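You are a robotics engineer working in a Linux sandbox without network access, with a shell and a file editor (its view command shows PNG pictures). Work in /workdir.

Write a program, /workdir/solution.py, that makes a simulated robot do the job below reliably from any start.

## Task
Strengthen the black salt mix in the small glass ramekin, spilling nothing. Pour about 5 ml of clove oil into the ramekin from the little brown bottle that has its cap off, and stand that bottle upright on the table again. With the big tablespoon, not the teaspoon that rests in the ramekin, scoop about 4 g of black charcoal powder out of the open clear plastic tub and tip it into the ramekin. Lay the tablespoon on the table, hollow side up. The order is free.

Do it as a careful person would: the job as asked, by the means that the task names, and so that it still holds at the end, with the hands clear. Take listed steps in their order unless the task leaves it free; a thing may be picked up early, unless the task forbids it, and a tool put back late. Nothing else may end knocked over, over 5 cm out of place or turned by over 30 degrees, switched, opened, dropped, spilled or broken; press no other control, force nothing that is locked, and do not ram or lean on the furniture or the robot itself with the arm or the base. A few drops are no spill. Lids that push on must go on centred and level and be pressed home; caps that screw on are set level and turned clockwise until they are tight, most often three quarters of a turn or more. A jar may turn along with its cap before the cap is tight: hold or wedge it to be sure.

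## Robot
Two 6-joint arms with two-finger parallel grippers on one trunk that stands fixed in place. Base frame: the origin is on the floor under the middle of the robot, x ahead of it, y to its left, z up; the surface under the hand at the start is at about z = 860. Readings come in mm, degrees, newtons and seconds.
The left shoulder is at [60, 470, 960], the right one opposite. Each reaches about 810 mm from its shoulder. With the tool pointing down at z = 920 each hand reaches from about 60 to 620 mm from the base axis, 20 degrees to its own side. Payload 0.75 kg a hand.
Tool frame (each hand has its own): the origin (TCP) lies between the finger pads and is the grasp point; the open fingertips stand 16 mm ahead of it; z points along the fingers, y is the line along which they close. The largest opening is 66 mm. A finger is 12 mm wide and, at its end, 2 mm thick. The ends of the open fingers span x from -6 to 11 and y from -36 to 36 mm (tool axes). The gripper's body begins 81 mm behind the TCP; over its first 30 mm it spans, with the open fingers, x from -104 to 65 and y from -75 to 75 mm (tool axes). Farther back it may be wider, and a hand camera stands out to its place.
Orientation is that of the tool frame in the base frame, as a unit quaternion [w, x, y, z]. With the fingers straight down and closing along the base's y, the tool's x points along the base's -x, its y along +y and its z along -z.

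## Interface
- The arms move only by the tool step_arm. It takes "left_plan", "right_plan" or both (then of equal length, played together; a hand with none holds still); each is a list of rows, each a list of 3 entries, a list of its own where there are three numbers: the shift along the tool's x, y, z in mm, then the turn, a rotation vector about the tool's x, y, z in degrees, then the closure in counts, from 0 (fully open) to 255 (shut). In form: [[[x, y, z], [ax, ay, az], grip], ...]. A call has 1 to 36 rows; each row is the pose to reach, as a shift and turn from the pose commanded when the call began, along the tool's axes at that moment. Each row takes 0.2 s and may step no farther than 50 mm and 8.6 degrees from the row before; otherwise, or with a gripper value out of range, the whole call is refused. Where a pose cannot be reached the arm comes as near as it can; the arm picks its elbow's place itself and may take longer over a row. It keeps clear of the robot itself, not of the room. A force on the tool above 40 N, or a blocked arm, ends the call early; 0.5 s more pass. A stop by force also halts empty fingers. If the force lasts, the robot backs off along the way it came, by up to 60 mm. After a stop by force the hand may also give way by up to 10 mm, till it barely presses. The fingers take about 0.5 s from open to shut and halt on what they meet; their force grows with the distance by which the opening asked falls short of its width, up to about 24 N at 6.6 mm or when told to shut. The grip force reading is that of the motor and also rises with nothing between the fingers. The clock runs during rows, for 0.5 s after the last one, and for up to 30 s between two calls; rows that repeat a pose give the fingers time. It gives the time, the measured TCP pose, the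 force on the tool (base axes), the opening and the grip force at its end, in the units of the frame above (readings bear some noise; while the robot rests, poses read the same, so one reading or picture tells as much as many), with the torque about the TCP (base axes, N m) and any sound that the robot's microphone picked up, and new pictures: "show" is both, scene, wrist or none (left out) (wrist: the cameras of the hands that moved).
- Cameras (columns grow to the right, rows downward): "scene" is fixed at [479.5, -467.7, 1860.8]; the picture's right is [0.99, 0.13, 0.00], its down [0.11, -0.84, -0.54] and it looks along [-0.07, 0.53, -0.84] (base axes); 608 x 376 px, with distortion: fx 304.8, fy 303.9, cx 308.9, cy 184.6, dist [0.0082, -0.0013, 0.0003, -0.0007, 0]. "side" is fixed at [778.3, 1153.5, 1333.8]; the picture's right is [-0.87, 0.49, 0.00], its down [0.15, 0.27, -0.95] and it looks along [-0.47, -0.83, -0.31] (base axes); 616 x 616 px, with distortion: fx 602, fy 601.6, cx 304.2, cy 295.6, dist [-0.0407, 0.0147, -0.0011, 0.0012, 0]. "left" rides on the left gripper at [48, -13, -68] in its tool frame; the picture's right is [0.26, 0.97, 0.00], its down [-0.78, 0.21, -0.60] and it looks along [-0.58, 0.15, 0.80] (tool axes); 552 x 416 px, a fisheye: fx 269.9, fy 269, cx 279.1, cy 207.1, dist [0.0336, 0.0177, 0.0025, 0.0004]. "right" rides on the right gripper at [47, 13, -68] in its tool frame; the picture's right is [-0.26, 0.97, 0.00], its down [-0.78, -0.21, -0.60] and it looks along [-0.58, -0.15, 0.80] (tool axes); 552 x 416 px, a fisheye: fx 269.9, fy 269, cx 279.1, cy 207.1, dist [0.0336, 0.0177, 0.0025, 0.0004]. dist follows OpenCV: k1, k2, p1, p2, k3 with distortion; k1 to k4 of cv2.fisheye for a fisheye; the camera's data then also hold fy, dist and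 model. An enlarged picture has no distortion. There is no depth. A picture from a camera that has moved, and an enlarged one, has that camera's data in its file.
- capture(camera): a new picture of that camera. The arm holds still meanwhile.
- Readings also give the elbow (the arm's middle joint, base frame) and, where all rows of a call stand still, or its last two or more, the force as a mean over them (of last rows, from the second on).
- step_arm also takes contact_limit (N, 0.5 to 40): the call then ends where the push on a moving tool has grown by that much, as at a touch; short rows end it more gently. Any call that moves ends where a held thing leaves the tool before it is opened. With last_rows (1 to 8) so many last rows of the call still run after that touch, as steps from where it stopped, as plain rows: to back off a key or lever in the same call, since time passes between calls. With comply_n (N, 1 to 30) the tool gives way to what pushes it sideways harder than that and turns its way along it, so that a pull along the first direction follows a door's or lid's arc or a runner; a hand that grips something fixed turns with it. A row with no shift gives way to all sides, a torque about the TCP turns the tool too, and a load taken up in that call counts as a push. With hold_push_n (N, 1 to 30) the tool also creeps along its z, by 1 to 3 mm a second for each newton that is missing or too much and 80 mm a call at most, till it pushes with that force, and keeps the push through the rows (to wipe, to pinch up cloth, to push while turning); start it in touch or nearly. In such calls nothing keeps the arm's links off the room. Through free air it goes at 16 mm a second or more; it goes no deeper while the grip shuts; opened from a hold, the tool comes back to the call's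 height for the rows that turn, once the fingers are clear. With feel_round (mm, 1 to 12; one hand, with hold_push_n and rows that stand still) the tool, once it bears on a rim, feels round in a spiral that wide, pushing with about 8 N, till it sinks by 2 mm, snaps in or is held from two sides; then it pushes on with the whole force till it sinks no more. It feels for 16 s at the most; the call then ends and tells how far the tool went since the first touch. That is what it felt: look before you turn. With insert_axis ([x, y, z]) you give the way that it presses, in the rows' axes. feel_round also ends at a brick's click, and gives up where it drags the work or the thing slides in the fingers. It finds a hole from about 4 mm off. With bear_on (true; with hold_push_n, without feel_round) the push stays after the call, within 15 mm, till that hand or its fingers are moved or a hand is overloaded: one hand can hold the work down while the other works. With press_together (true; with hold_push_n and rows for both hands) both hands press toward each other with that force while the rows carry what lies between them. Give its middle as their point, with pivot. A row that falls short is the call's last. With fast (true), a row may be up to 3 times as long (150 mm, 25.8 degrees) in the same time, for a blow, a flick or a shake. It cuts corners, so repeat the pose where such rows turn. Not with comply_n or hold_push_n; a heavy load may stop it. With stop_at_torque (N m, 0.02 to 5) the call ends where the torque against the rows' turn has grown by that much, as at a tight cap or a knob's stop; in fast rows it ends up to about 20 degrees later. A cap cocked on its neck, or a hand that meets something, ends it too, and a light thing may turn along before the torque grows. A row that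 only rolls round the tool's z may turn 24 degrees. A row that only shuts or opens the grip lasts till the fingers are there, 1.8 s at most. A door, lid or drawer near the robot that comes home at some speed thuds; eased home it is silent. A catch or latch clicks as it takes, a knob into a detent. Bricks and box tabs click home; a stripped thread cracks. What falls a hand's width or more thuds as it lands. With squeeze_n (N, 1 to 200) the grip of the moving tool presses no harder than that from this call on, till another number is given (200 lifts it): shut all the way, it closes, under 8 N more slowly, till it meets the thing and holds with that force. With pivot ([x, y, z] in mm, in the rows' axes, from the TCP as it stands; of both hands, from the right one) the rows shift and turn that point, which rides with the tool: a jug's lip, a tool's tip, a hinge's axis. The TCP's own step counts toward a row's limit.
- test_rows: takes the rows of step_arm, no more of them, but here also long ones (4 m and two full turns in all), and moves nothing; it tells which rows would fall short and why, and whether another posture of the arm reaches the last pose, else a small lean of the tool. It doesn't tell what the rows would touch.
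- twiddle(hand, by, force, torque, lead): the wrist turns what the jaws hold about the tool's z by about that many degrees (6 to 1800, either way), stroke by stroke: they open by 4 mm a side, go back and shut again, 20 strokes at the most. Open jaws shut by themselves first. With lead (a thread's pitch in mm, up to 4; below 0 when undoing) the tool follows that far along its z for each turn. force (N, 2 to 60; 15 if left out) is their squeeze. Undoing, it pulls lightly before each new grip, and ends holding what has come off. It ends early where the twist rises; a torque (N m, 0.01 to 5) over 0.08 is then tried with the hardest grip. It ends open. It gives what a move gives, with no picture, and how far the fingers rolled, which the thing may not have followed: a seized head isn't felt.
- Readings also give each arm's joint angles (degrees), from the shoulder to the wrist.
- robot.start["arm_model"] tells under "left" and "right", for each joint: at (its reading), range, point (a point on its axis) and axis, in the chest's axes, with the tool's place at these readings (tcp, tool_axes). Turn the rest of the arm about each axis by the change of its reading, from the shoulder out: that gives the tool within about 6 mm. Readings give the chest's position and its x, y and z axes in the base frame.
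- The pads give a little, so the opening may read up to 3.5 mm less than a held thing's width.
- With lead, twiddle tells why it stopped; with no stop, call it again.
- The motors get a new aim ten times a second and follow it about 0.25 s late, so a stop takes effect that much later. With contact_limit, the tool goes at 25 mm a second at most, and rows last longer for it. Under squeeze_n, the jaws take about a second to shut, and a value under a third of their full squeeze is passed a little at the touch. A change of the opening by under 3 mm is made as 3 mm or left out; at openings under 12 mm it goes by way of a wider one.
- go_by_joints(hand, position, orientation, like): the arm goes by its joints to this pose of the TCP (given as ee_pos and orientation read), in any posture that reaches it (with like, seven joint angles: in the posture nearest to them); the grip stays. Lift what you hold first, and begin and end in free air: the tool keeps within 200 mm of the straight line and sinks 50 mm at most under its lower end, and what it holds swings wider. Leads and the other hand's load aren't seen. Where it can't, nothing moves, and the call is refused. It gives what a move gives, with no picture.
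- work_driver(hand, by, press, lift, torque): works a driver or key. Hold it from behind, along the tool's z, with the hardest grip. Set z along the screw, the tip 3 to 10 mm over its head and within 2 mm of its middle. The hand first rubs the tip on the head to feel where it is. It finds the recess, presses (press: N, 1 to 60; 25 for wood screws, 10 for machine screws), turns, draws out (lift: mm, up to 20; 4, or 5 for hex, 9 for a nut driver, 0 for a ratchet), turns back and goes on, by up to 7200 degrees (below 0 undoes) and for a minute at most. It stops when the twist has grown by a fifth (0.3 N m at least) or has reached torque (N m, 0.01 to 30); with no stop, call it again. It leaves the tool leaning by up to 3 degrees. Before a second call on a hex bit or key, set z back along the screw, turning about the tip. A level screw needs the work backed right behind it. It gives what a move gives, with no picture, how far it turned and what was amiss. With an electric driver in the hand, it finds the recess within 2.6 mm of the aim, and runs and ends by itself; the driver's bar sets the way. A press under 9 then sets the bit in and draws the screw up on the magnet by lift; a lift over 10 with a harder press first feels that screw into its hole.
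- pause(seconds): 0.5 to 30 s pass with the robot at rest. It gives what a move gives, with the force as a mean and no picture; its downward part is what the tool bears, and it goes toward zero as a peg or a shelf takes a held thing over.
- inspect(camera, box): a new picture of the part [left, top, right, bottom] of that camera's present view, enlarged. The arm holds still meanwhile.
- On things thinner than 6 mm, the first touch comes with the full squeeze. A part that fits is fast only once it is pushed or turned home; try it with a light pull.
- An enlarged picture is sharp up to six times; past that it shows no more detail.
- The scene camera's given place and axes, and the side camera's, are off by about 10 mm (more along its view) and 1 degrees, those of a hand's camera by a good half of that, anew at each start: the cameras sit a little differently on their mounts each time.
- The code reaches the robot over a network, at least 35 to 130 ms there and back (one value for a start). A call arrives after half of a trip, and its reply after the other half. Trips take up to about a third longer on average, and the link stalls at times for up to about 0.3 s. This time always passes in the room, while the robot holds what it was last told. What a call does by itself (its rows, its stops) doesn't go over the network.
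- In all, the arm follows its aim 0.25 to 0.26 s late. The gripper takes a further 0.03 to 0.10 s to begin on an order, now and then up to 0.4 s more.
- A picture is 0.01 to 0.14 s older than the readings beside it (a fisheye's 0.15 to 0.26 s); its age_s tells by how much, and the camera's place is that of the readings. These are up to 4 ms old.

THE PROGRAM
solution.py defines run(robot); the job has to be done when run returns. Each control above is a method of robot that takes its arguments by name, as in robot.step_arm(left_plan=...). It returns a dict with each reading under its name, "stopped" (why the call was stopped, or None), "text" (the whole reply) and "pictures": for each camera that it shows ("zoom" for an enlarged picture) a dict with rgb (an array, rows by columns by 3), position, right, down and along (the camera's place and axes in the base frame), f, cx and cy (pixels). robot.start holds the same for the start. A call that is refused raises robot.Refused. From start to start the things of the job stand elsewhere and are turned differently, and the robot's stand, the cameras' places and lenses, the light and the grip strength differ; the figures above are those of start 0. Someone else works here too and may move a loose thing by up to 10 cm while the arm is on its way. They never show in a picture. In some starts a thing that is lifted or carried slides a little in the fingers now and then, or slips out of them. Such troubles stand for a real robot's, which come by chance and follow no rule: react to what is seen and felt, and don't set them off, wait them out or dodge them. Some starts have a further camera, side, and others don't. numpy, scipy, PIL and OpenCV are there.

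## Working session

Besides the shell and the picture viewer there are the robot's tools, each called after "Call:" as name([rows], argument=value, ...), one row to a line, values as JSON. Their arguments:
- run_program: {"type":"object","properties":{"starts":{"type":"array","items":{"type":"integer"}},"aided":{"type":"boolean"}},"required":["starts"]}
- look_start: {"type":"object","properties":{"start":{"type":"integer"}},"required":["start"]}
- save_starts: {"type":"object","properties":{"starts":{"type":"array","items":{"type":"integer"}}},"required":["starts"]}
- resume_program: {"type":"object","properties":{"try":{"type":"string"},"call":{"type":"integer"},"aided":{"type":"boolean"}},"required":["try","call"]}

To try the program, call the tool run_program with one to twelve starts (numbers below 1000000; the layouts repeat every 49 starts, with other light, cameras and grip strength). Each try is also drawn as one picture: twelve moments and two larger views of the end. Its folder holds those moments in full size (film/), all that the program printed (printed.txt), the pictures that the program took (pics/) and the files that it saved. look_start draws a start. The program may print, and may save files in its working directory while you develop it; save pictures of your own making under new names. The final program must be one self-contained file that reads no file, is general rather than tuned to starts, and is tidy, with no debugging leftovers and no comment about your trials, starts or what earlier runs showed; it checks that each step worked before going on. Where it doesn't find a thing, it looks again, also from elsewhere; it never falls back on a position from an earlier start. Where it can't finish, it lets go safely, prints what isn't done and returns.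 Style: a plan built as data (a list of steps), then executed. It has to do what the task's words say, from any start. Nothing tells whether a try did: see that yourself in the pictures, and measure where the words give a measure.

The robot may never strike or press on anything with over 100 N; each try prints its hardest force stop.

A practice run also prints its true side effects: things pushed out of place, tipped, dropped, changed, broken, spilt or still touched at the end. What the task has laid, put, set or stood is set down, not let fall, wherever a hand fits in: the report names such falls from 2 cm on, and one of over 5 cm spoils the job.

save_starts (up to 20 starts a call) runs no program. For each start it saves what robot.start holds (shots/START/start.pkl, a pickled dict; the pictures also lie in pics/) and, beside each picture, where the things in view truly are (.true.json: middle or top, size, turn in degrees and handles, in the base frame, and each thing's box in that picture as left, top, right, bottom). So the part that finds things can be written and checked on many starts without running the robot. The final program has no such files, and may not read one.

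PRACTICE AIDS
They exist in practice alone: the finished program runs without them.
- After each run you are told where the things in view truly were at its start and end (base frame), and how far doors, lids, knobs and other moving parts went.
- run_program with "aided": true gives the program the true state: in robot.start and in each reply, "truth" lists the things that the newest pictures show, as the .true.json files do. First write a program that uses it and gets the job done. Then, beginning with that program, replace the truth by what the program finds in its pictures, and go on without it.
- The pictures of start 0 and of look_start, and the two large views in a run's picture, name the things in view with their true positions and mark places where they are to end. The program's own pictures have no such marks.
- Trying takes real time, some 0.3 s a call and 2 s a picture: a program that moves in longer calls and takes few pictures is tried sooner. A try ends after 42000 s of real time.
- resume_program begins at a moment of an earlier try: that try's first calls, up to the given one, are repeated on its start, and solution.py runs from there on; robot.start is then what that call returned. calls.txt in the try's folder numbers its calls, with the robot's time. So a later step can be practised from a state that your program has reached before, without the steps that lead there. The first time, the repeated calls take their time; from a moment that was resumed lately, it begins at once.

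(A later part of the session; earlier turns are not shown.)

```bash
cd /workdir; cat src/i_job.py src/z_run.py
```

```text
# ---------------------------------------------------------------- the job

HELD_WIDTHS = {"bottle": (19.0, 30.0), "spoon": (4.0, 14.0)}
HELD_POINTS = {"bottle": (0, 0, BOTTLE_GRIP_HEIGHT), "spoon": (-52, 0, 4)}
LOOSE, FIRM = 1.5, 200
HANDY = 3.2
CHARCOAL = 4.0
BITE_PER_GRAM = 3.7


class Job:
    """The steps of the job, and how far it has got."""

    def __init__(self, robot):
        self.robot, link = robot, Link(robot)
        self.arms = [Arm(link, side) for side in ("right", "left")]
        self.space = Workspace(self.arms)
        self.eyes = Eyes(robot, self.space)
        self.places, self.homes, self.taken = self.space.places, {}, set()
        self.arm, self.held, self.grip, self.width, self.secure = None, None, None, 0.0, False
        self.watched, self.scooper = None, None
        self.poured, self.tipped, self.spoonful = False, 0.0, 0.0
        self.digs, self.empty_bite, self.spoon_is_full = 0, 6.0, False

    # ------------------------------------------------------------ how things stand

    def unknown(self):
        return [name for name in THINGS if name not in self.places and name != self.held]

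    def is_down(self, name):
        """Whether a thing is on the table, and was set down there rather than dropped."""
        return name in self.places and name not in self.taken

    def slack(self):
        """By how many grams the charcoal may be off; it grows with each dig, so that digging comes to an end."""
        return min(0.45 + 0.1 * self.digs, 1.2)

    def lacks_charcoal(self):
        return self.tipped < CHARCOAL - self.slack()

    def excess(self):
        return self.tipped + self.spoonful - CHARCOAL

    def wants_spoon(self):
        return self.lacks_charcoal() or not self.is_down("spoon")

    def held_pose(self):
        return self.arm.pose @ inverse(self.grip)

    # ------------------------------------------------------------ parts of steps

    def set_grip(self, place):
        self.grip, self.width = inverse(place) @ self.arm.pose, self.arm.reading("width")
        self.arm.load = carried(self.held, inverse(self.grip))

    def forget_grip(self):
        self.arm.load, self.held, self.secure = (), None, False
        self.spoonful, self.spoon_is_full = 0.0, False

    def has_hold(self):
        low, high = HELD_WIDTHS[self.held]
        return low < self.arm.reading("width") < high

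    def check_grip(self):
        if not self.has_hold():
            raise Trouble(f"the {self.held} is not between the fingers")

    def measure_grip(self):
        """Sees how the held thing sits in the fingers."""
        self.check_grip()
        name, tool, expected = self.held, self.arm.pose, self.held_pose()
        views, fits = self.eyes.close_ups(name, expected), []
        spread = [1, 6, 1, 3, 1, 3] if name == "spoon" else [0, 0, 0, 2, 1, 2]
        for swing in (0, -12, 12, -24, 24) if views else ():
            guess = turned_about(expected, swing * tool[:3, 1], tool[:3, 3])
            place, _ = fit_shape(views, SHAPES[name], guess, spread, tool, (14, 5, 2.5))
            fits.append((agreement(views, name, place) - abs(swing) / 400, place))
            if fits[-1][0] > ENOUGH_SUPPORT:
                break
        support, place = max(fits + [(agreement(views, name, expected) + 0.025, expected)], key=lambda fit: fit[0])
        if support > SOME_SUPPORT:
            self.set_grip(place)
        elif name == "spoon" and abs(self.arm.reading("width") - self.width) > 0.6:
            self.set_grip(tool @ inverse(swung(self.grip, -45)))
            self.spoonful = 0.0
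            self.arm.open_to(0, squeeze_n=LOOSE)
            raise Trouble("the spoon has swung round in the fingers")

    def seize(self, arm, name, place):
        arm.open_to(0, squeeze_n=FIRM)
        arm.open_to(0)
        self.arm, self.held = arm, name
        self.homes.setdefault(name, placed(*place[:2, 3], heading_of(place[:3, 0])))
        self.taken.add(name)
        del self.places[name]
        aside = apply(inverse(arm.pose) @ place, HELD_POINTS[name])[1]
        self.set_grip(shifted(place, -aside * arm.pose[:3, 1]))
        self.check_grip()

    def release(self, place, width):
        self.arm.open_to(width, squeeze_n=FIRM)
        self.places[self.held] = place
        if on_table(place):
            self.taken.remove(self.held)
        self.forget_grip()

    def rise(self, arm):
        """Lifts a hand to travel height: straight up, or slanting towards the shoulder where the arm is too short for that."""
        lift = gap(raised(arm, arm.pose), arm.pose)[0]
        inward = level(heading_of(arm.kin.shoulder - arm.pose[:3, 3]))
        for slant in (0, 0.2, 0.5, 1.0, -0.3) if lift > 3 else ():
            top = shifted(arm.pose, lift * (UP + slant * inward))
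            if arm.room(arm.follow(top, arm.joints)) > 0:
                arm.move(top, step=12)
                return arm.rest()

    def watch(self, rows, target, heading):
        """Brings the empty hand's camera to where it sees a manoeuvre from the side, a little ahead and above."""
        arm = self.space.other(self.arm)
        angles = [(abs(np.cos(np.radians(sight - heading)) + 0.35) / 2 + k / 6, sight, dip)
                  for sight in range(0, 360, 20) for k, dip in enumerate((42, 52, 32, 22))]
        for goal in itertools.islice(self.space.viewpoints(arm, target, angles, rows, rows[-1]), 8):
            if np.abs(goal - arm.joints).max() < 4:
                return
            way = self.space.route(arm, goal)
            if way:
                arm.play(way)
                return arm.rest()

    def search(self, names):
        self.eyes.search(names)
        if {"tub", "ramekin"} & set(names) and not self.spoonful:
            self.scooper = None

    def approach(self, arm, name, options, touch=(), lean=180.0, watch=None):
        """Takes a hand over the start of the best manoeuvre, until all things are seen to have stayed; returns its terms.

        With watch, the other hand looks on at that height over the named thing.
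        """
        for _ in range(4):
            if not watch or name != self.watched:
                self.eyes.go(self.space.other(arm), PARK)
            self.watched, before = None, dict(self.places)
            how, way, rows = self.space.manoeuvre(arm, options(), touch, lean)
            arm.play(way)
            arm.rest()
            if watch:
                self.watch(rows, apply(self.places[name], watch * UP), how[0])
            gone = self.eyes.missing(name)
            if gone:
                self.search(gone)
            elif max(gap(before[thing], self.places[thing])[0] for thing in before) < 10:
                self.watched = name
                return how
        raise Trouble("the things do not stay where they are seen")

    def confirm(self, name):
        """A last look from near by."""
        before = self.places[name]
        if self.eyes.stayed(name) is False or gap(before, self.places[name])[0] > 10:
            raise Trouble(f"the {name} is not where it should be")

    def weigh(self):
        spoon = self.held_pose()
        return grams_on(spoon, self.eyes.zooms(apply(spoon, SPOON_BOWL), 55, [self.eyes.scene, self.space.other(self.arm)]))

    def tip_over(self, vessel, rim, spot):
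        """Tips the spoon over a vessel; returns the grams that stay in it."""
        arm = self.arm
        how = self.approach(arm, vessel, lambda: tips(spot(), rim, self.grip), lean=12, watch=rim + 25)
        self.measure_grip()
        arm.ease(tipping(spot(), rim, *how)[0] @ self.grip)
        self.confirm(vessel)
        tools = [place @ self.grip for place in tipping(spot(), rim, *how)]
        arm.move(*tools, step=6, degrees=3.5)
        arm.rest()
        arm.move(*tools[-2::-1], step=12, degrees=7)
        self.rise(arm)
        left = self.weigh() or 0.0
        self.spoon_is_full = False
        return min(left, self.spoonful) if left > 0.7 else 0.0

    def spoon_arm(self):
        """The arm that scoops and tips most easily, if possible one that has the spoon on its side."""
        def cost(arm):
            grip = middle_grip(SLANT)
            ways = scoops(self.places["tub"], grip), tips(self.places["ramekin"][:3, 3], RAMEKIN_HEIGHT, grip)
            bulk = dict(load=carried("spoon", inverse(grip)), touch=("tub", "table"), other_rows=parked(self.space.other(arm)))
            far = np.linalg.norm(self.places.get("spoon", self.homes.get("spoon"))[:3, 3] - arm.kin.shoulder)
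            return sum(next(self.space.choose(arm, options, **bulk), [20])[0] for options in ways) + far / 300

        self.scooper = self.scooper or min(self.arms, key=cost)
        return self.scooper

    def spoon_places(self):
        """Vacant places for the spoon, each with a cost that grows with the change from where it lay."""
        home = self.homes["spoon"]
        places = [home] + [placed(*where) for where in itertools.product(range(280, 620, 40), range(-480, 481, 40), range(0, 360, 20))]
        return [(sum(gap(place, home)) / 200, place) for place in places
                if self.space.vacancy("spoon", place) > (15 if place is home else 35)]

    def nearest_arm(self, name):
        return min(self.arms, key=lambda arm: np.linalg.norm(self.places[name][:3, 3] - arm.kin.shoulder))

    def lift_from_tub(self, arm, slant):
        """Takes the spoon that stands in the tub between the open fingers."""
        for _ in range(2):
            if self.eyes.stayed("spoon") is False:
                raise Trouble("the spoon does not stand in the tub")
            arm.ease(self.places["spoon"] @ middle_grip(slant))
        place = self.places["spoon"]
        self.seize(arm, "spoon", place)
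        self.secure = slant == SLANT
        arm.move(*[stop @ self.grip for stop in scooping(self.places["tub"], heading_of(place[:3, 0]), 6)[3::-1]], step=7, degrees=3)
        self.rise(arm)
        self.measure_grip()

    # ------------------------------------------------------------ steps

    def survey(self):
        self.eyes.survey()

    def find_things(self):
        self.search(self.unknown())

    def take_bottle(self):
        arm = self.nearest_arm("bottle")
        arm.open_to(56)
        heading, pitch = self.approach(arm, "bottle", lambda: bottle_grasps(self.places["bottle"]), ("bottle", "table"))
        arm.ease(from_behind(bottle_grip(self.places["bottle"], heading, pitch))[0])
        self.confirm("bottle")
        arm.ease(bottle_grip(self.places["bottle"], heading, pitch))
        self.seize(arm, "bottle", placed(*self.places["bottle"][:2, 3], heading))
        self.rise(arm)
        self.measure_grip()

    def pour(self):
        """The bottle's tilt sets how much oil stays in it, so a second try adds only what the first one left out."""
        arm = self.arm
        how = self.approach(arm, "ramekin", lambda: pours(self.places["teaspoon"], self.grip), lean=40, watch=45)

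        def tilt(*tilts, pace):
            arm.move(*[pouring(self.places["teaspoon"], *how, degrees) @ self.grip for degrees in tilts], step=15, degrees=pace)
            arm.rest()

        try:
            tilt(0, 20, 40, 60, pace=4)
            self.measure_grip()
            self.confirm("ramekin")
            tilt(68, 76, pace=2.5)
            tilt(84, POUR_TILT, pace=0.7)
            self.robot.pause(seconds=3.0)
            self.measure_grip()
            if tilt_of(self.held_pose()) < POUR_TILT - 2:
                raise Trouble("the bottle has not tilted far enough")
            self.poured = True
            tilt(80, 68, pace=3)
        finally:
            tilt(*[degrees for degrees in (68, 55, 40, 20) if degrees < tilt_of(self.held_pose())], 0, pace=4)
        self.rise(arm)

    def stand_bottle(self):
        arm, home = self.arm, self.homes["bottle"]
        self.measure_grip()

        def options():
            spots = [shifted(home, far * level(way)) for far in (0, 20, 40, 70, 110) for way in range(0, 360, 45 if far else 360)]
            return [(gap(spot, home)[0] / 25 + abs(turned) / 60, place, from_behind(place @ self.grip)[::-1])
                    for spot in spots if self.space.vacancy("bottle", spot) > 15
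                    for turned in range(-180, 180, 6) for place in [spot @ pose(spin(2, turned))]]

        place = self.approach(arm, None, options, ("table",), lean=40)
        arm.ease(shifted(place @ self.grip, 20 * UP))
        self.measure_grip()
        arm.ease(shifted(place @ self.grip, -1.5 * UP))
        self.release(placed(*self.held_pose()[:2, 3]), 46)
        arm.move(from_behind(arm.pose)[0], step=10)
        self.rise(arm)
        self.confirm("bottle")

    def take_spoon(self):
        """Takes the spoon and lets it swing into line with the fingers, unless it lies badly for that."""
        self.park()
        arm, touch = self.spoon_arm(), ("spoon", "table")
        straighten = bool(next(self.space.choose(arm, spoon_grasps(self.places["spoon"], True), touch=touch), [20])[0] < HANDY)
        arm = arm if straighten else self.nearest_arm("spoon")
        arm.open_to(32)
        pitches = self.approach(arm, "spoon", lambda: spoon_grasps(self.places["spoon"], straighten), touch)
        arm.ease(from_above(self.places["spoon"] @ handle_grip(pitches[0]))[0])
        self.confirm("spoon")
        place = self.places["spoon"]
        arm.ease(shifted(place @ handle_grip(pitches[0]), -2.5 * UP))
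        self.seize(arm, "spoon", place)
        if straighten:
            arm.open_to(0, squeeze_n=LOOSE)
            arm.move(*[place @ tool for tool in straightening(*pitches)], step=4, degrees=3)
            arm.rest()
            arm.open_to(0, squeeze_n=FIRM)
            self.set_grip(arm.pose @ inverse(swung(handle_grip(pitches[0]), 0)))
        self.rise(arm)
        self.measure_grip()

    def move_spoon(self):
        """Lays the spoon where the scooping hand can take it in line with its fingers."""
        arm, tools = self.spoon_arm(), np.array(spoon_grasps(np.eye(4), True)[0][2])
        handy = self.space.choose(arm, [(cost, place, place @ tools) for cost, place in self.spoon_places()],
                                  load=(), touch=("spoon", "table"), other_rows=parked(self.space.other(arm)))
        self.lay_spoon([(cost, place) for cost, place, _ in itertools.islice(handy, 300)])

    def regrip_spoon(self):
        """Stands the spoon in the tub, where the fingers can get further round its handle than on the table."""
        arm = self.arm
        how = self.approach(arm, "tub", lambda: rests(self.places["tub"], self.grip), ("tub", "table"), watch=110)
        self.measure_grip()
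        tools = [place @ self.grip for place in resting(self.places["tub"], *how)]
        arm.move(*tools[:-1], step=7, degrees=3)
        arm.ease(tools[-1])
        self.release(self.held_pose(), 30)
        self.lift_from_tub(arm, SLANT)

    def fetch_spoon(self):
        self.park()
        first, touch = self.spoon_arm(), ("spoon",)
        arm = first if next(self.space.choose(first, tub_grasps(self.places["spoon"]), touch=touch), None) else self.space.other(first)
        arm.open_to(40)
        slant = self.approach(arm, "spoon", lambda: tub_grasps(self.places["spoon"]), touch)
        arm.ease(from_above(self.places["spoon"] @ middle_grip(slant))[1])
        self.lift_from_tub(arm, slant)

    def scoop(self):
        arm = self.arm
        heading, most = self.approach(arm, "tub", lambda: scoops(self.places["tub"], self.grip), ("tub", "table"), 20, 110)
        self.measure_grip()
        bite = self.empty_bite + BITE_PER_GRAM * (CHARCOAL - self.tipped)
        arm.move(*[place @ self.grip for place in scooping(self.places["tub"], heading, min(bite, most))], step=5, degrees=2.5)
        arm.rest()
        self.digs += 1
        self.measure_grip()
        grams = self.weigh()
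        if grams is None:
            raise Trouble("no camera sees into the spoon")
        self.spoonful, self.spoon_is_full = grams, bite > most and grams > 0.8
        if bite < most or self.excess() > 0:
            self.empty_bite -= 0.7 * BITE_PER_GRAM * self.excess()

    def put_back(self):
        self.spoonful = self.tip_over("tub", TUB_HEIGHT, lambda: self.places["tub"][:3, 3])

    def tip(self):
        left = self.tip_over("ramekin", RAMEKIN_HEIGHT, lambda: apply(self.places["teaspoon"], [-10, 0, 0]))
        self.tipped, self.spoonful = self.tipped + self.spoonful - left, left
        if left:
            raise Trouble("some of it stays in the spoon")

    def lay_spoon(self, places=None):
        arm = self.arm
        self.measure_grip()

        def options():
            ways = {pitch: np.array(laying(self.grip, pitch)) for pitch in (42, 54)}
            return [(cost + pitch / 40, (place, pitch), place @ tools) for cost, place in places or self.spoon_places()
                    if self.space.vacancy("spoon", place) > 15 for pitch, tools in ways.items()]

        place, pitch = self.approach(arm, None, options, ("table",))
        tools = [place @ tool for tool in laying(self.grip, pitch)]
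        arm.ease(tools[2])
        arm.open_to(0, squeeze_n=2 * LOOSE)
        arm.move(*tools[3:], step=5)
        arm.rest()
        self.release(place, 28)
        self.rise(arm)
        self.confirm("spoon")

    def recover(self):
        """After trouble: sees what is still held, lifts the hands and forgets the places of things that have gone."""
        self.watched = None
        if self.held and not self.has_hold():
            self.forget_grip()
        for arm in self.arms:
            arm.open_to(0 if len(arm.load) else max(arm.reading("width"), 30), squeeze_n=FIRM)
            self.rise(arm)
        self.park()
        for name in self.eyes.missing(None):
            del self.places[name]

    def park(self):
        for arm in self.arms:
            if not len(arm.load):
                self.eyes.go(arm, PARK)

    def finish(self):
        """Lowers what is still held until it touches, lets it go and draws the hands back."""
        if self.held:
            arm = self.arm
            with contextlib.suppress(Trouble):
                arm.move(shifted(arm.pose, -lowest(arm.pose, arm.hand(arm.load)) * UP), step=5, contact_limit=12)
            arm.open_to(46)
            self.forget_grip()
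            self.rise(arm)
        self.park()


# ---------------------------------------------------------------- the plan

Aim = namedtuple("Aim", "name reached failures tries")
SIGHT = Aim("finding all the things", lambda job: not job.unknown(), 3, 20)
OIL = Aim("pouring the clove oil", lambda job: job.poured, 6, 12)
STANDING = Aim("standing the bottle on the table", lambda job: job.is_down("bottle"), 4, 12)
SPOONFUL = Aim("scooping the charcoal", lambda job: job.excess() >= -job.slack(), 9, 45)
TIPPED = Aim("tipping the charcoal in", lambda job: not job.lacks_charcoal(), 4, 10)
LYING = Aim("laying the tablespoon on the table", lambda job: job.is_down("spoon"), 5, 12)

# The first step that is due is taken next, so after trouble the plan goes on from how things then stand.
Step = namedtuple("Step", "name action aim held needs due")
PLAN = [
    Step("look the table over", Job.survey, SIGHT, [None], [],
         lambda job: job.space.corners is None),
    Step("find the things", Job.find_things, SIGHT, [None, "bottle", "spoon"], [],
         lambda job: job.unknown()),
    Step("take the open bottle", Job.take_bottle, OIL, [None], ["bottle", "ramekin"],
         lambda job: not job.poured or not job.is_down("bottle")),
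    Step("pour the clove oil", Job.pour, OIL, ["bottle"], ["ramekin"],
         lambda job: not job.poured),
    Step("stand the bottle on the table", Job.stand_bottle, STANDING, ["bottle"], [],
         lambda job: True),
    Step("take the tablespoon", Job.take_spoon, SPOONFUL, [None], ["spoon", "tub", "ramekin"],
         lambda job: job.wants_spoon() and on_table(job.places["spoon"])),
    Step("take the tablespoon out of the tub", Job.fetch_spoon, SPOONFUL, [None], ["spoon", "tub", "ramekin"],
         lambda job: job.wants_spoon()),
    Step("lay the tablespoon more handily", Job.move_spoon, SPOONFUL, ["spoon"], ["tub", "ramekin"],
         lambda job: job.lacks_charcoal() and (abs(slant_of(job.grip)) > 28 or job.arm is not job.spoon_arm())),
    Step("get a better hold of the tablespoon", Job.regrip_spoon, SPOONFUL, ["spoon"], ["tub"],
         lambda job: job.lacks_charcoal() and not job.secure),
    Step("scoop the charcoal", Job.scoop, SPOONFUL, ["spoon"], ["tub"],
         lambda job: job.excess() < -job.slack() and not job.spoon_is_full),
    Step("put back too large a spoonful", Job.put_back, SPOONFUL, ["spoon"], ["tub"],
         lambda job: job.spoonful and job.excess() > job.slack()),
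    Step("tip the charcoal into the ramekin", Job.tip, TIPPED, ["spoon"], ["ramekin"],
         lambda job: job.spoonful),
    Step("lay the tablespoon on the table", Job.lay_spoon, LYING, ["spoon"], [],
         lambda job: True),
]


def attempt(job, name, action):
    try:
        action(job)
    except (Trouble, job.robot.Refused) as trouble:
        print(f"Could not {name}: {trouble}")
        return False
    return True


def run(robot):
    job, tries, failures = Job(robot), Counter(), Counter()

    def is_due(step):
        return (tries[step.aim] < step.aim.tries and failures[step.aim] < step.aim.failures
                and job.held in step.held and all(name in job.places for name in step.needs) and step.due(job))

    while step := next(filter(is_due, PLAN), None):
        tries[step.aim] += 1
        if not attempt(job, step.name, step.action):
            failures[step.aim] += 1
            attempt(job, "get clear", Job.recover)
    attempt(job, "clear the hands", Job.finish)
    undone = [aim.name for aim in (SIGHT, OIL, STANDING, SPOONFUL, TIPPED, LYING) if not aim.reached(job)]
    print("Not done: " + "; ".join(undone) if undone else f"Done, with about {job.tipped:.1f} g of charcoal.")
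```

```bash
cd /workdir; cat src/h_eyes.py src/d_shapes.py; cat wrap.py harness.py
```

```text
# ---------------------------------------------------------------- looking

THINGS = ("tub", "ramekin", "bottle", "spoon")
ENOUGH_SUPPORT, SOME_SUPPORT = 0.41, 0.3
REACH = 800.0
PARK = (270, 470, 280, 0, 90, 0)
LOOKOUTS = [(340, 230, 280, 12, 92, 0), (300, 400, 290, 10, 98, 0), (430, 300, 260, 45, 95, 0), (400, 190, 270, -35, 100, 0)]


def parked(arm):
    return arm.solve(survey_pose(arm, *PARK))


class Eyes:
    """Keeps the workspace's knowledge of the things up to date."""

    def __init__(self, robot, space):
        self.space, self.arms = space, space.arms
        self.scene = FixedCamera(robot, "scene")
        self.tops, self.unused = None, []

    def uncover(self, view, postures=None):
        parts = [arm.balls(arm.joints if postures is None else postures[k]) for k, arm in enumerate(self.arms)]
        view.cover(*(np.concatenate(group) for group in zip(*parts)))
        return view

    def go(self, arm, lookout):
        goal = arm.solve(survey_pose(arm, *lookout))
        if np.abs(goal - arm.joints).max() > 3:
            way = self.space.route(arm, goal)
            if not way:
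                raise Trouble(f"the {arm.side} arm has no free way")
            arm.play(way)
            arm.rest()

    def overview(self):
        wide = self.scene.look()
        return [wide] + [enlarge(wide, np.array([470, y, TABLE]), 200) for y in (-180, 180)]

    def survey(self):
        """Looks at the table from many sides, to calibrate the arms and cameras and to learn what stands on it."""
        for arm in self.arms:
            self.go(arm, PARK)
        views = self.overview()
        postures = [[arm.joints for arm in self.arms]] * len(views)
        for mover in self.arms:
            for lookout in SURVEY:
                self.go(mover, lookout)
                views.append(mover.look())
                postures.append([arm.joints for arm in self.arms])
            self.go(mover, PARK)
        miss, fitting = Calibration(self.arms, self.scene).fit(views[1:])
        if miss > 1.0 or min(sum(view.arm is arm for view in fitting) for arm in self.arms) < 5:
            raise Trouble("the cameras do not agree on the table")
        views[0].pose = self.scene.outlook().pose
        self.unused = [self.uncover(view, posture) for view, posture in zip(views, postures)]
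        plan = Plan(self.unused)
        self.space.corners = plan.table()
        self.tops = plan.heights(self.space.corners)

    def close_ups(self, name, place, cameras=None):
        """New pictures of a thing by all the cameras that see enough of its place."""
        points = apply(place, np.vstack(SHAPES[name]))
        views = []
        for camera in cameras or [self.scene, *self.arms]:
            outlook = self.uncover(camera.outlook())
            seen = points[outlook.sees(points)[1]]
            if len(seen) > 0.45 * len(points):
                middle = (seen.min(0) + seen.max(0)) / 2
                radius = np.linalg.norm(seen - middle, axis=1).max() + 18
                near = np.linalg.norm(middle - outlook.pose[:3, 3]) < 1.8 * radius
                views.append(self.uncover(camera.look() if near else enlarge(outlook, middle, radius)))
        return views

    def zooms(self, middle, radius, cameras=None):
        outlooks = [self.uncover(camera.outlook()) for camera in cameras or [self.scene, *self.arms]]
        return [self.uncover(enlarge(outlook, middle, radius)) for outlook in outlooks if outlook.sees(middle)[1]]

    def note(self, name, place):
        places = self.space.places
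        if name == "ramekin" and "teaspoon" in places:
            places["teaspoon"] = pose(places["teaspoon"][:3, :3], place[:3, 3])
        places[name] = place

    def stayed(self, name, cameras=None):
        """Whether a thing is still about where it was, which is then noted more exactly; None if no camera sees its place."""
        guess = self.space.places[name]
        views = self.close_ups(name, guess, cameras)
        if not views:
            return None
        place, support = fit_thing(views, name, guess)
        if support > ENOUGH_SUPPORT:
            self.note(name, place)
        return support > (ENOUGH_SUPPORT if max(gap(place, guess)) > 5 else SOME_SUPPORT)

    def missing(self, name):
        """Looks at one thing with all cameras and at the others with the scene's; returns those that are not where they were."""
        return [thing for thing in THINGS
                if thing in self.space.places and self.stayed(thing, None if thing == name else [self.scene]) is False]

    def identify(self, plan, name, sought):
        """The best of the places that look like the thing and that no other thing takes up, or None."""
        others = [posts_of(thing, place) for thing, place in self.space.places.items() if thing in THINGS and thing not in sought]
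        found = []
        for guess, score in plan.candidates(name, self.space.corners):
            near = min(np.linalg.norm((guess[:3, 3] - arm.kin.shoulder)[:2]) for arm in self.arms) < REACH
            if near and all(post_distance(guess[:3, 3], posts) > 0 for posts in others):
                middle = guess[:3, 3] + 20 * UP
                wide = sorted((view for view, _ in plan.views if view.sees(middle)[1]),
                              key=lambda view: np.linalg.norm(view.pose[:3, 3] - middle) / view.focal[0])
                place, support = fit_thing(self.close_ups(name, guess) or wide[:2], name, guess)
                found.append((support > ENOUGH_SUPPORT, support + score / 2, place))
                if len(found) == 5 or (found[-1][0] and found[-1][1] > 0.77):
                    break
        good, _, place = max(found, key=lambda item: item[:2], default=(False, 0, None))
        return place if good else None

    def find_teaspoon(self, plan):
        middle = self.space.places["ramekin"][:3, 3]
        views = self.zooms(middle + 45 * UP, 115) or [view for view, _ in plan.views]
        headings = Plan(views).handle_headings(middle, TEASPOON_PROFILE[3:, :3] * [0.96, 0, 1])
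        place, _ = max((fit_shape(views, TEASPOON, placed(*middle[:2], heading), [0, 1, 3, 2, 2, 0]) for heading in headings),
                       key=lambda fit: fit[1])
        self.space.places["teaspoon"] = placed(*middle[:2], heading_of(apply(place, [80, 0, 50]) - middle))

    def spoon_in_tub(self):
        """The pose of the tablespoon if it stands in the tub, or None."""
        tub = self.space.places["tub"]
        views = self.zooms(apply(tub, [0, 0, TUB_HEIGHT]), 130)
        headings = Plan(views).handle_headings(tub[:3, 3], apply(leaning(np.eye(4), 0), SPOON_KEEL[2:7])) if views else ()
        place, support = max((fit_thing(views, "spoon", leaning(tub, heading)) for heading in headings),
                             key=lambda fit: fit[1], default=(None, 0))
        return place if support > ENOUGH_SUPPORT else None

    def search(self, names):
        """Finds things anew, looking from one place after another with the hands that are empty."""
        names, free = list(names), [arm for arm in self.arms if not len(arm.load)]
        views, self.unused = self.unused, []
        for lookout in [None] + LOOKOUTS:
            for arm in free if lookout else ():
                room = self.space.clearance(arm, [arm.solve(survey_pose(arm, *lookout))])[0]
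                self.go(arm, lookout if room > AMPLE_CLEARANCE else PARK)
            views += [self.uncover(view) for view in self.overview() + [arm.look() for arm in free]]
            plan = Plan(views)
            for name in list(names):
                place = self.identify(plan, name, names)
                if place is None and name == "spoon" and "tub" in self.space.places:
                    place = self.spoon_in_tub()
                if place is not None:
                    self.note(name, place)
                    names.remove(name)
                    if name == "ramekin":
                        self.find_teaspoon(plan)
            if not names:
                return self.note_clutter(plan)
            views = [view for view in views if lookout and view.arm is not self.scene]
        raise Trouble("not to be found: " + ", ".join(names))

    def note_clutter(self, plan):
        """Keeps as obstacles what still hides the table and is none of the things of the job."""
        known = np.vstack([posts_of(name, place) for name, place in self.space.places.items()])
        blobs, count = ndimage.label((self.tops > 0) & (post_distance(ROOM_GRID, known) > 45))
        self.tops *= np.r_[0, ndimage.mean(plan.bare(), blobs, np.arange(count) + 1) < 0.55][blobs]
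        keep = (self.tops > ndimage.minimum_filter(self.tops, 3)) | (np.indices(self.tops.shape) % 2 == 0).all(0)
        keep &= (self.tops > 0) & (ROOM_GRID[..., 0] < 900)
        self.space.clutter = np.c_[ROOM_GRID[keep][:, :2], np.full(keep.sum(), 14.0), ndimage.maximum_filter(self.tops, 5)[keep]]


# ---------------------------------------------------------------- shapes, each a list of convex pieces

def circle(radius, z, count=32):
    a = np.linspace(0, 2 * np.pi, count, endpoint=False)
    return np.column_stack([radius * np.cos(a), radius * np.sin(a), np.full(count, float(z))])


def lofted(sections):
    return [np.vstack(pair) for pair in zip(sections, sections[1:])]


def spoon_section(along, half_width, top, depth):
    a = np.linspace(0, np.pi, 9)
    return np.column_stack([np.full(9, along), half_width * np.cos(a), top - depth * np.sin(a)])


# The tablespoon as it lies on the table, x towards its tip: place, half width, height of the top, depth.
SPOON_PROFILE = np.array([
    (-99.5, 4.8, 2.4, 2), (-96, 6.1, 2.2, 2), (-84, 6.1, 2.0, 2), (-70, 5.9, 2.9, 2), (-55, 5.5, 5.0, 2.2),
    (-35, 4.7, 8.5, 2.3), (-15, 3.8, 12.0, 2.4), (5, 3.0, 15.6, 2.5), (17, 2.6, 17.5, 2.5), (25, 2.7, 18.1, 2.5),
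    (31, 3.1, 17.5, 2.5), (36, 4.0, 15.6, 2.5), (38, 7.8, 14.8, 4.5), (42, 13.2, 14.2, 8), (48, 17.8, 13.7, 10.8),
    (56, 20.6, 13.4, 12.7), (65, 21.2, 13.3, 13.3), (75, 19.7, 13.5, 12.6), (85, 16.0, 13.9, 10.3),
    (93, 11.3, 14.4, 7.2), (97, 7.8, 14.7, 4.8), (99.5, 4.5, 15.0, 2)])
SPOON = lofted([spoon_section(*row) for row in SPOON_PROFILE])
SPOON_TIP = np.array([99.5, 0.0, 15.0])
SPOON_BOWL = np.array([67.0, 0.0, 13.5])

BOTTLE_RADIUS, BOTTLE_HEIGHT = 13.0, 60.0
BOTTLE = [np.vstack([circle(11.5, 0), circle(13, 2), circle(13, 37), circle(7.7, 43.5)]),
          np.vstack([circle(7.7, 43), circle(7.7, 59.7)])]

RAMEKIN_RADIUS, RAMEKIN_HEIGHT = 43.0, 38.0
RAMEKIN = [np.vstack([circle(37, 0, 48), circle(40.5, 4, 48), circle(43, 33, 48), circle(42.7, 37.5, 48)])]

# The teaspoon's handle, x outwards from the ramekin's middle, in the same terms as the tablespoon.
TEASPOON_PROFILE = np.array([(14, 2.2, 34, 2), (29, 2.4, 39, 2), (44, 3.0, 43, 2), (58, 3.6, 46.5, 2), (72, 4.2, 50.5, 2),
                             (87, 4.7, 56, 2), (102, 4.6, 63, 2)])
TEASPOON = lofted([spoon_section(*row) for row in TEASPOON_PROFILE[2:]])

TUB_RADIUS, TUB_HEIGHT, TUB_RING_HEIGHT = 46.3, 84.0, 70.0
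TUB_RING = lofted([np.array([(43.6, 0, 68.6), (46.3, 0, 68.6), (46.3, 0, 71.4), (43.6, 0, 71.4)]) @ turn([0, 0, a]).T
                   for a in range(0, 361, 10)])


def placed(x, y, heading=0.0):
    return pose(turn([0, 0, heading]), [x, y, TABLE])
import sys; sys.path.insert(0,'/workdir')
import harness, lib
def run(robot): lib.run(harness.begin(robot))
"""runs lib.run with logging; overlays of every fit go to f###_name.jpg"""
from dev import *
import lib, time, traceback
N=[0]; ROB=[None]; SAVE=[True]
def nm(shape): return [k for k,v in SHAPES.items() if v is shape][0]
FITS=['fits.pkl']
def pack(v): return dict({k:x for k,x in v.__dict__.items() if k!='arm'},side=v.arm.side,free=v.free.astype(np.float16))
def unpack(d):
    v=View.__new__(View); v.__dict__.update(d); return v
def load_fits(f):
    with open(f,'rb') as f:
        while True:
            try: r=list(pickle.load(f))
            except EOFError: return
            r[2]=[unpack(d) for d in r[2]]; yield r
_fit=lib.fit_shape; LAST=[None]
def fit(views,shape,guess,*a,**k):
    if k.get('reaches')!=(3.0,) and LAST[0] is None and shape is not TEASPOON: LAST[0]=(guess,a,k)
    return _fit(views,shape,guess,*a,**k)
lib.fit_shape=fit
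_agr=lib.agreement
def agr(views,name,p):
    s=_agr(views,name,p); N[0]+=1; guess,a,k=LAST[0] or (p,(),{}); LAST[0]=None; E=inverse(guess)@p
    print('   fit',N[0],'call',ROB[0].n,name,''.join(v.arm.side[0] for v in views),'%.2f'%s,'at',p[:3,3].round(1),'d',E[:3,3].round(1),turn_vector(E[:3,:3]).round(1))
    if SAVE[0] and views:
        with open(FITS[0],'ab') as f: pickle.dump((N[0],name,[pack(v) for v in views],guess,a,k,p,s),f)
        ims=[draw(v,(SHAPES[name],p)) for v in views]; cv2.imwrite('f%03d_%s.jpg'%(N[0],name),np.hstack([cv2.resize(i,(i.shape[1]*400//i.shape[0],400)) for i in ims]))
    return s
lib.agreement=agr
def trace(cls,name,show=False):
    f=getattr(cls,name)
    def g(self,*a,**k):
        if not show: print('>',name,[x for x in a if isinstance(x,(str,bool,list)) and len(str(x))<80],'call',ROB[0].n)
        try: r=f(self,*a,**k)
        except Trouble as e: print('!',name,e); raise
        if show: print('=',name,(r[0] if name=='manoeuvre' else r).__repr__().replace('\n','')[:200],'call',ROB[0].n)
        return r
    setattr(cls,name,g)
for n in('survey','search'): trace(Eyes,n)
trace(Eyes,'missing',True); trace(Calibration,'fit',True); trace(Workspace,'manoeuvre',True)
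View.__repr__=lambda s:'v'
_cand=Plan.candidates
def cand(p,name,n):
    r=_cand(p,name,n); print('   cand',name,[(*c[:2,3].astype(int).tolist(),round(float(s),2)) for c,s in r[:6]]); return r
Plan.candidates=cand
_ease=Arm.ease
def ease(a,t): _ease(a,t); print('   ease',a.side,(a.pose-t)[:3,3].round(1),'F',a.reading('wrist_force'))
Arm.ease=ease
_open=Arm.open_to
def op(a,w,**k): _open(a,w,**k); print('   open',a.side,w,k,a.reading('width'),a.reading('gripper_force'),a.pose[:3,3].round(1))
Arm.open_to=op
_att=lib.attempt
def att(job,name,action):
    print('STEP',name,'call',ROB[0].n,'t',job.arms[0].link.reply['time']); return _att(job,name,action)
lib.attempt=att
class Tee:
    def __init__(s): s.f=open('out.txt','w',1); s.o=sys.stdout; s.b=''
    def write(s,t):
        s.f.write(t); s.b+=t
        while '\n' in s.b:
            l,s.b=s.b.split('\n',1)
            if l[:1] not in ' >=!' and not l.startswith('STEP'): s.o.write(l+'\n')
    def flush(s): pass
def begin(robot):
    ROB[0]=Rec(robot); sys.stdout=Tee(); return ROB[0]
class End(BaseException): pass
class Replay:
    class Refused(Exception): pass
    def __init__(s,d): s.log=load_log(d); s.start=s.log[0][2]; s.n=0; ROB[0]=s
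    def __getattr__(s,name):
        def f(**k):
            s.n+=1
            if s.n>=len(s.log) or s.log[s.n][0]!=name: raise End(s.n)
            return s.log[s.n][2]
        return f
_sg=Job.set_grip
def sg(j,p):
    _sg(j,p)
    if j.held=='spoon': q=pinch_of(j.grip); print('   grip slant %.1f'%slant_of(j.grip),'u %.0f'%q[0],'in tool',apply(inverse(j.grip),q).round(1),'w',j.arm.reading('width'))
Job.set_grip=sg
_go=lib.grams_on; WN=[0]
def go_(spoon,views):
    g=_go(spoon,views); WN[0]+=1; print('   weigh',WN[0],g and round(g,2),''.join(v.arm.side[0] for v in views))
    if SAVE[0] and views:
        pickle.dump((spoon,[pack(v) for v in views],g),open('w%02d.pkl'%WN[0],'wb'))
        cv2.imwrite('w%02d.jpg'%WN[0],np.hstack([cv2.resize(v.rgb[...,::-1],(v.width*300//v.height,300)) for v in views]))
    return g
lib.grams_on=go_
```

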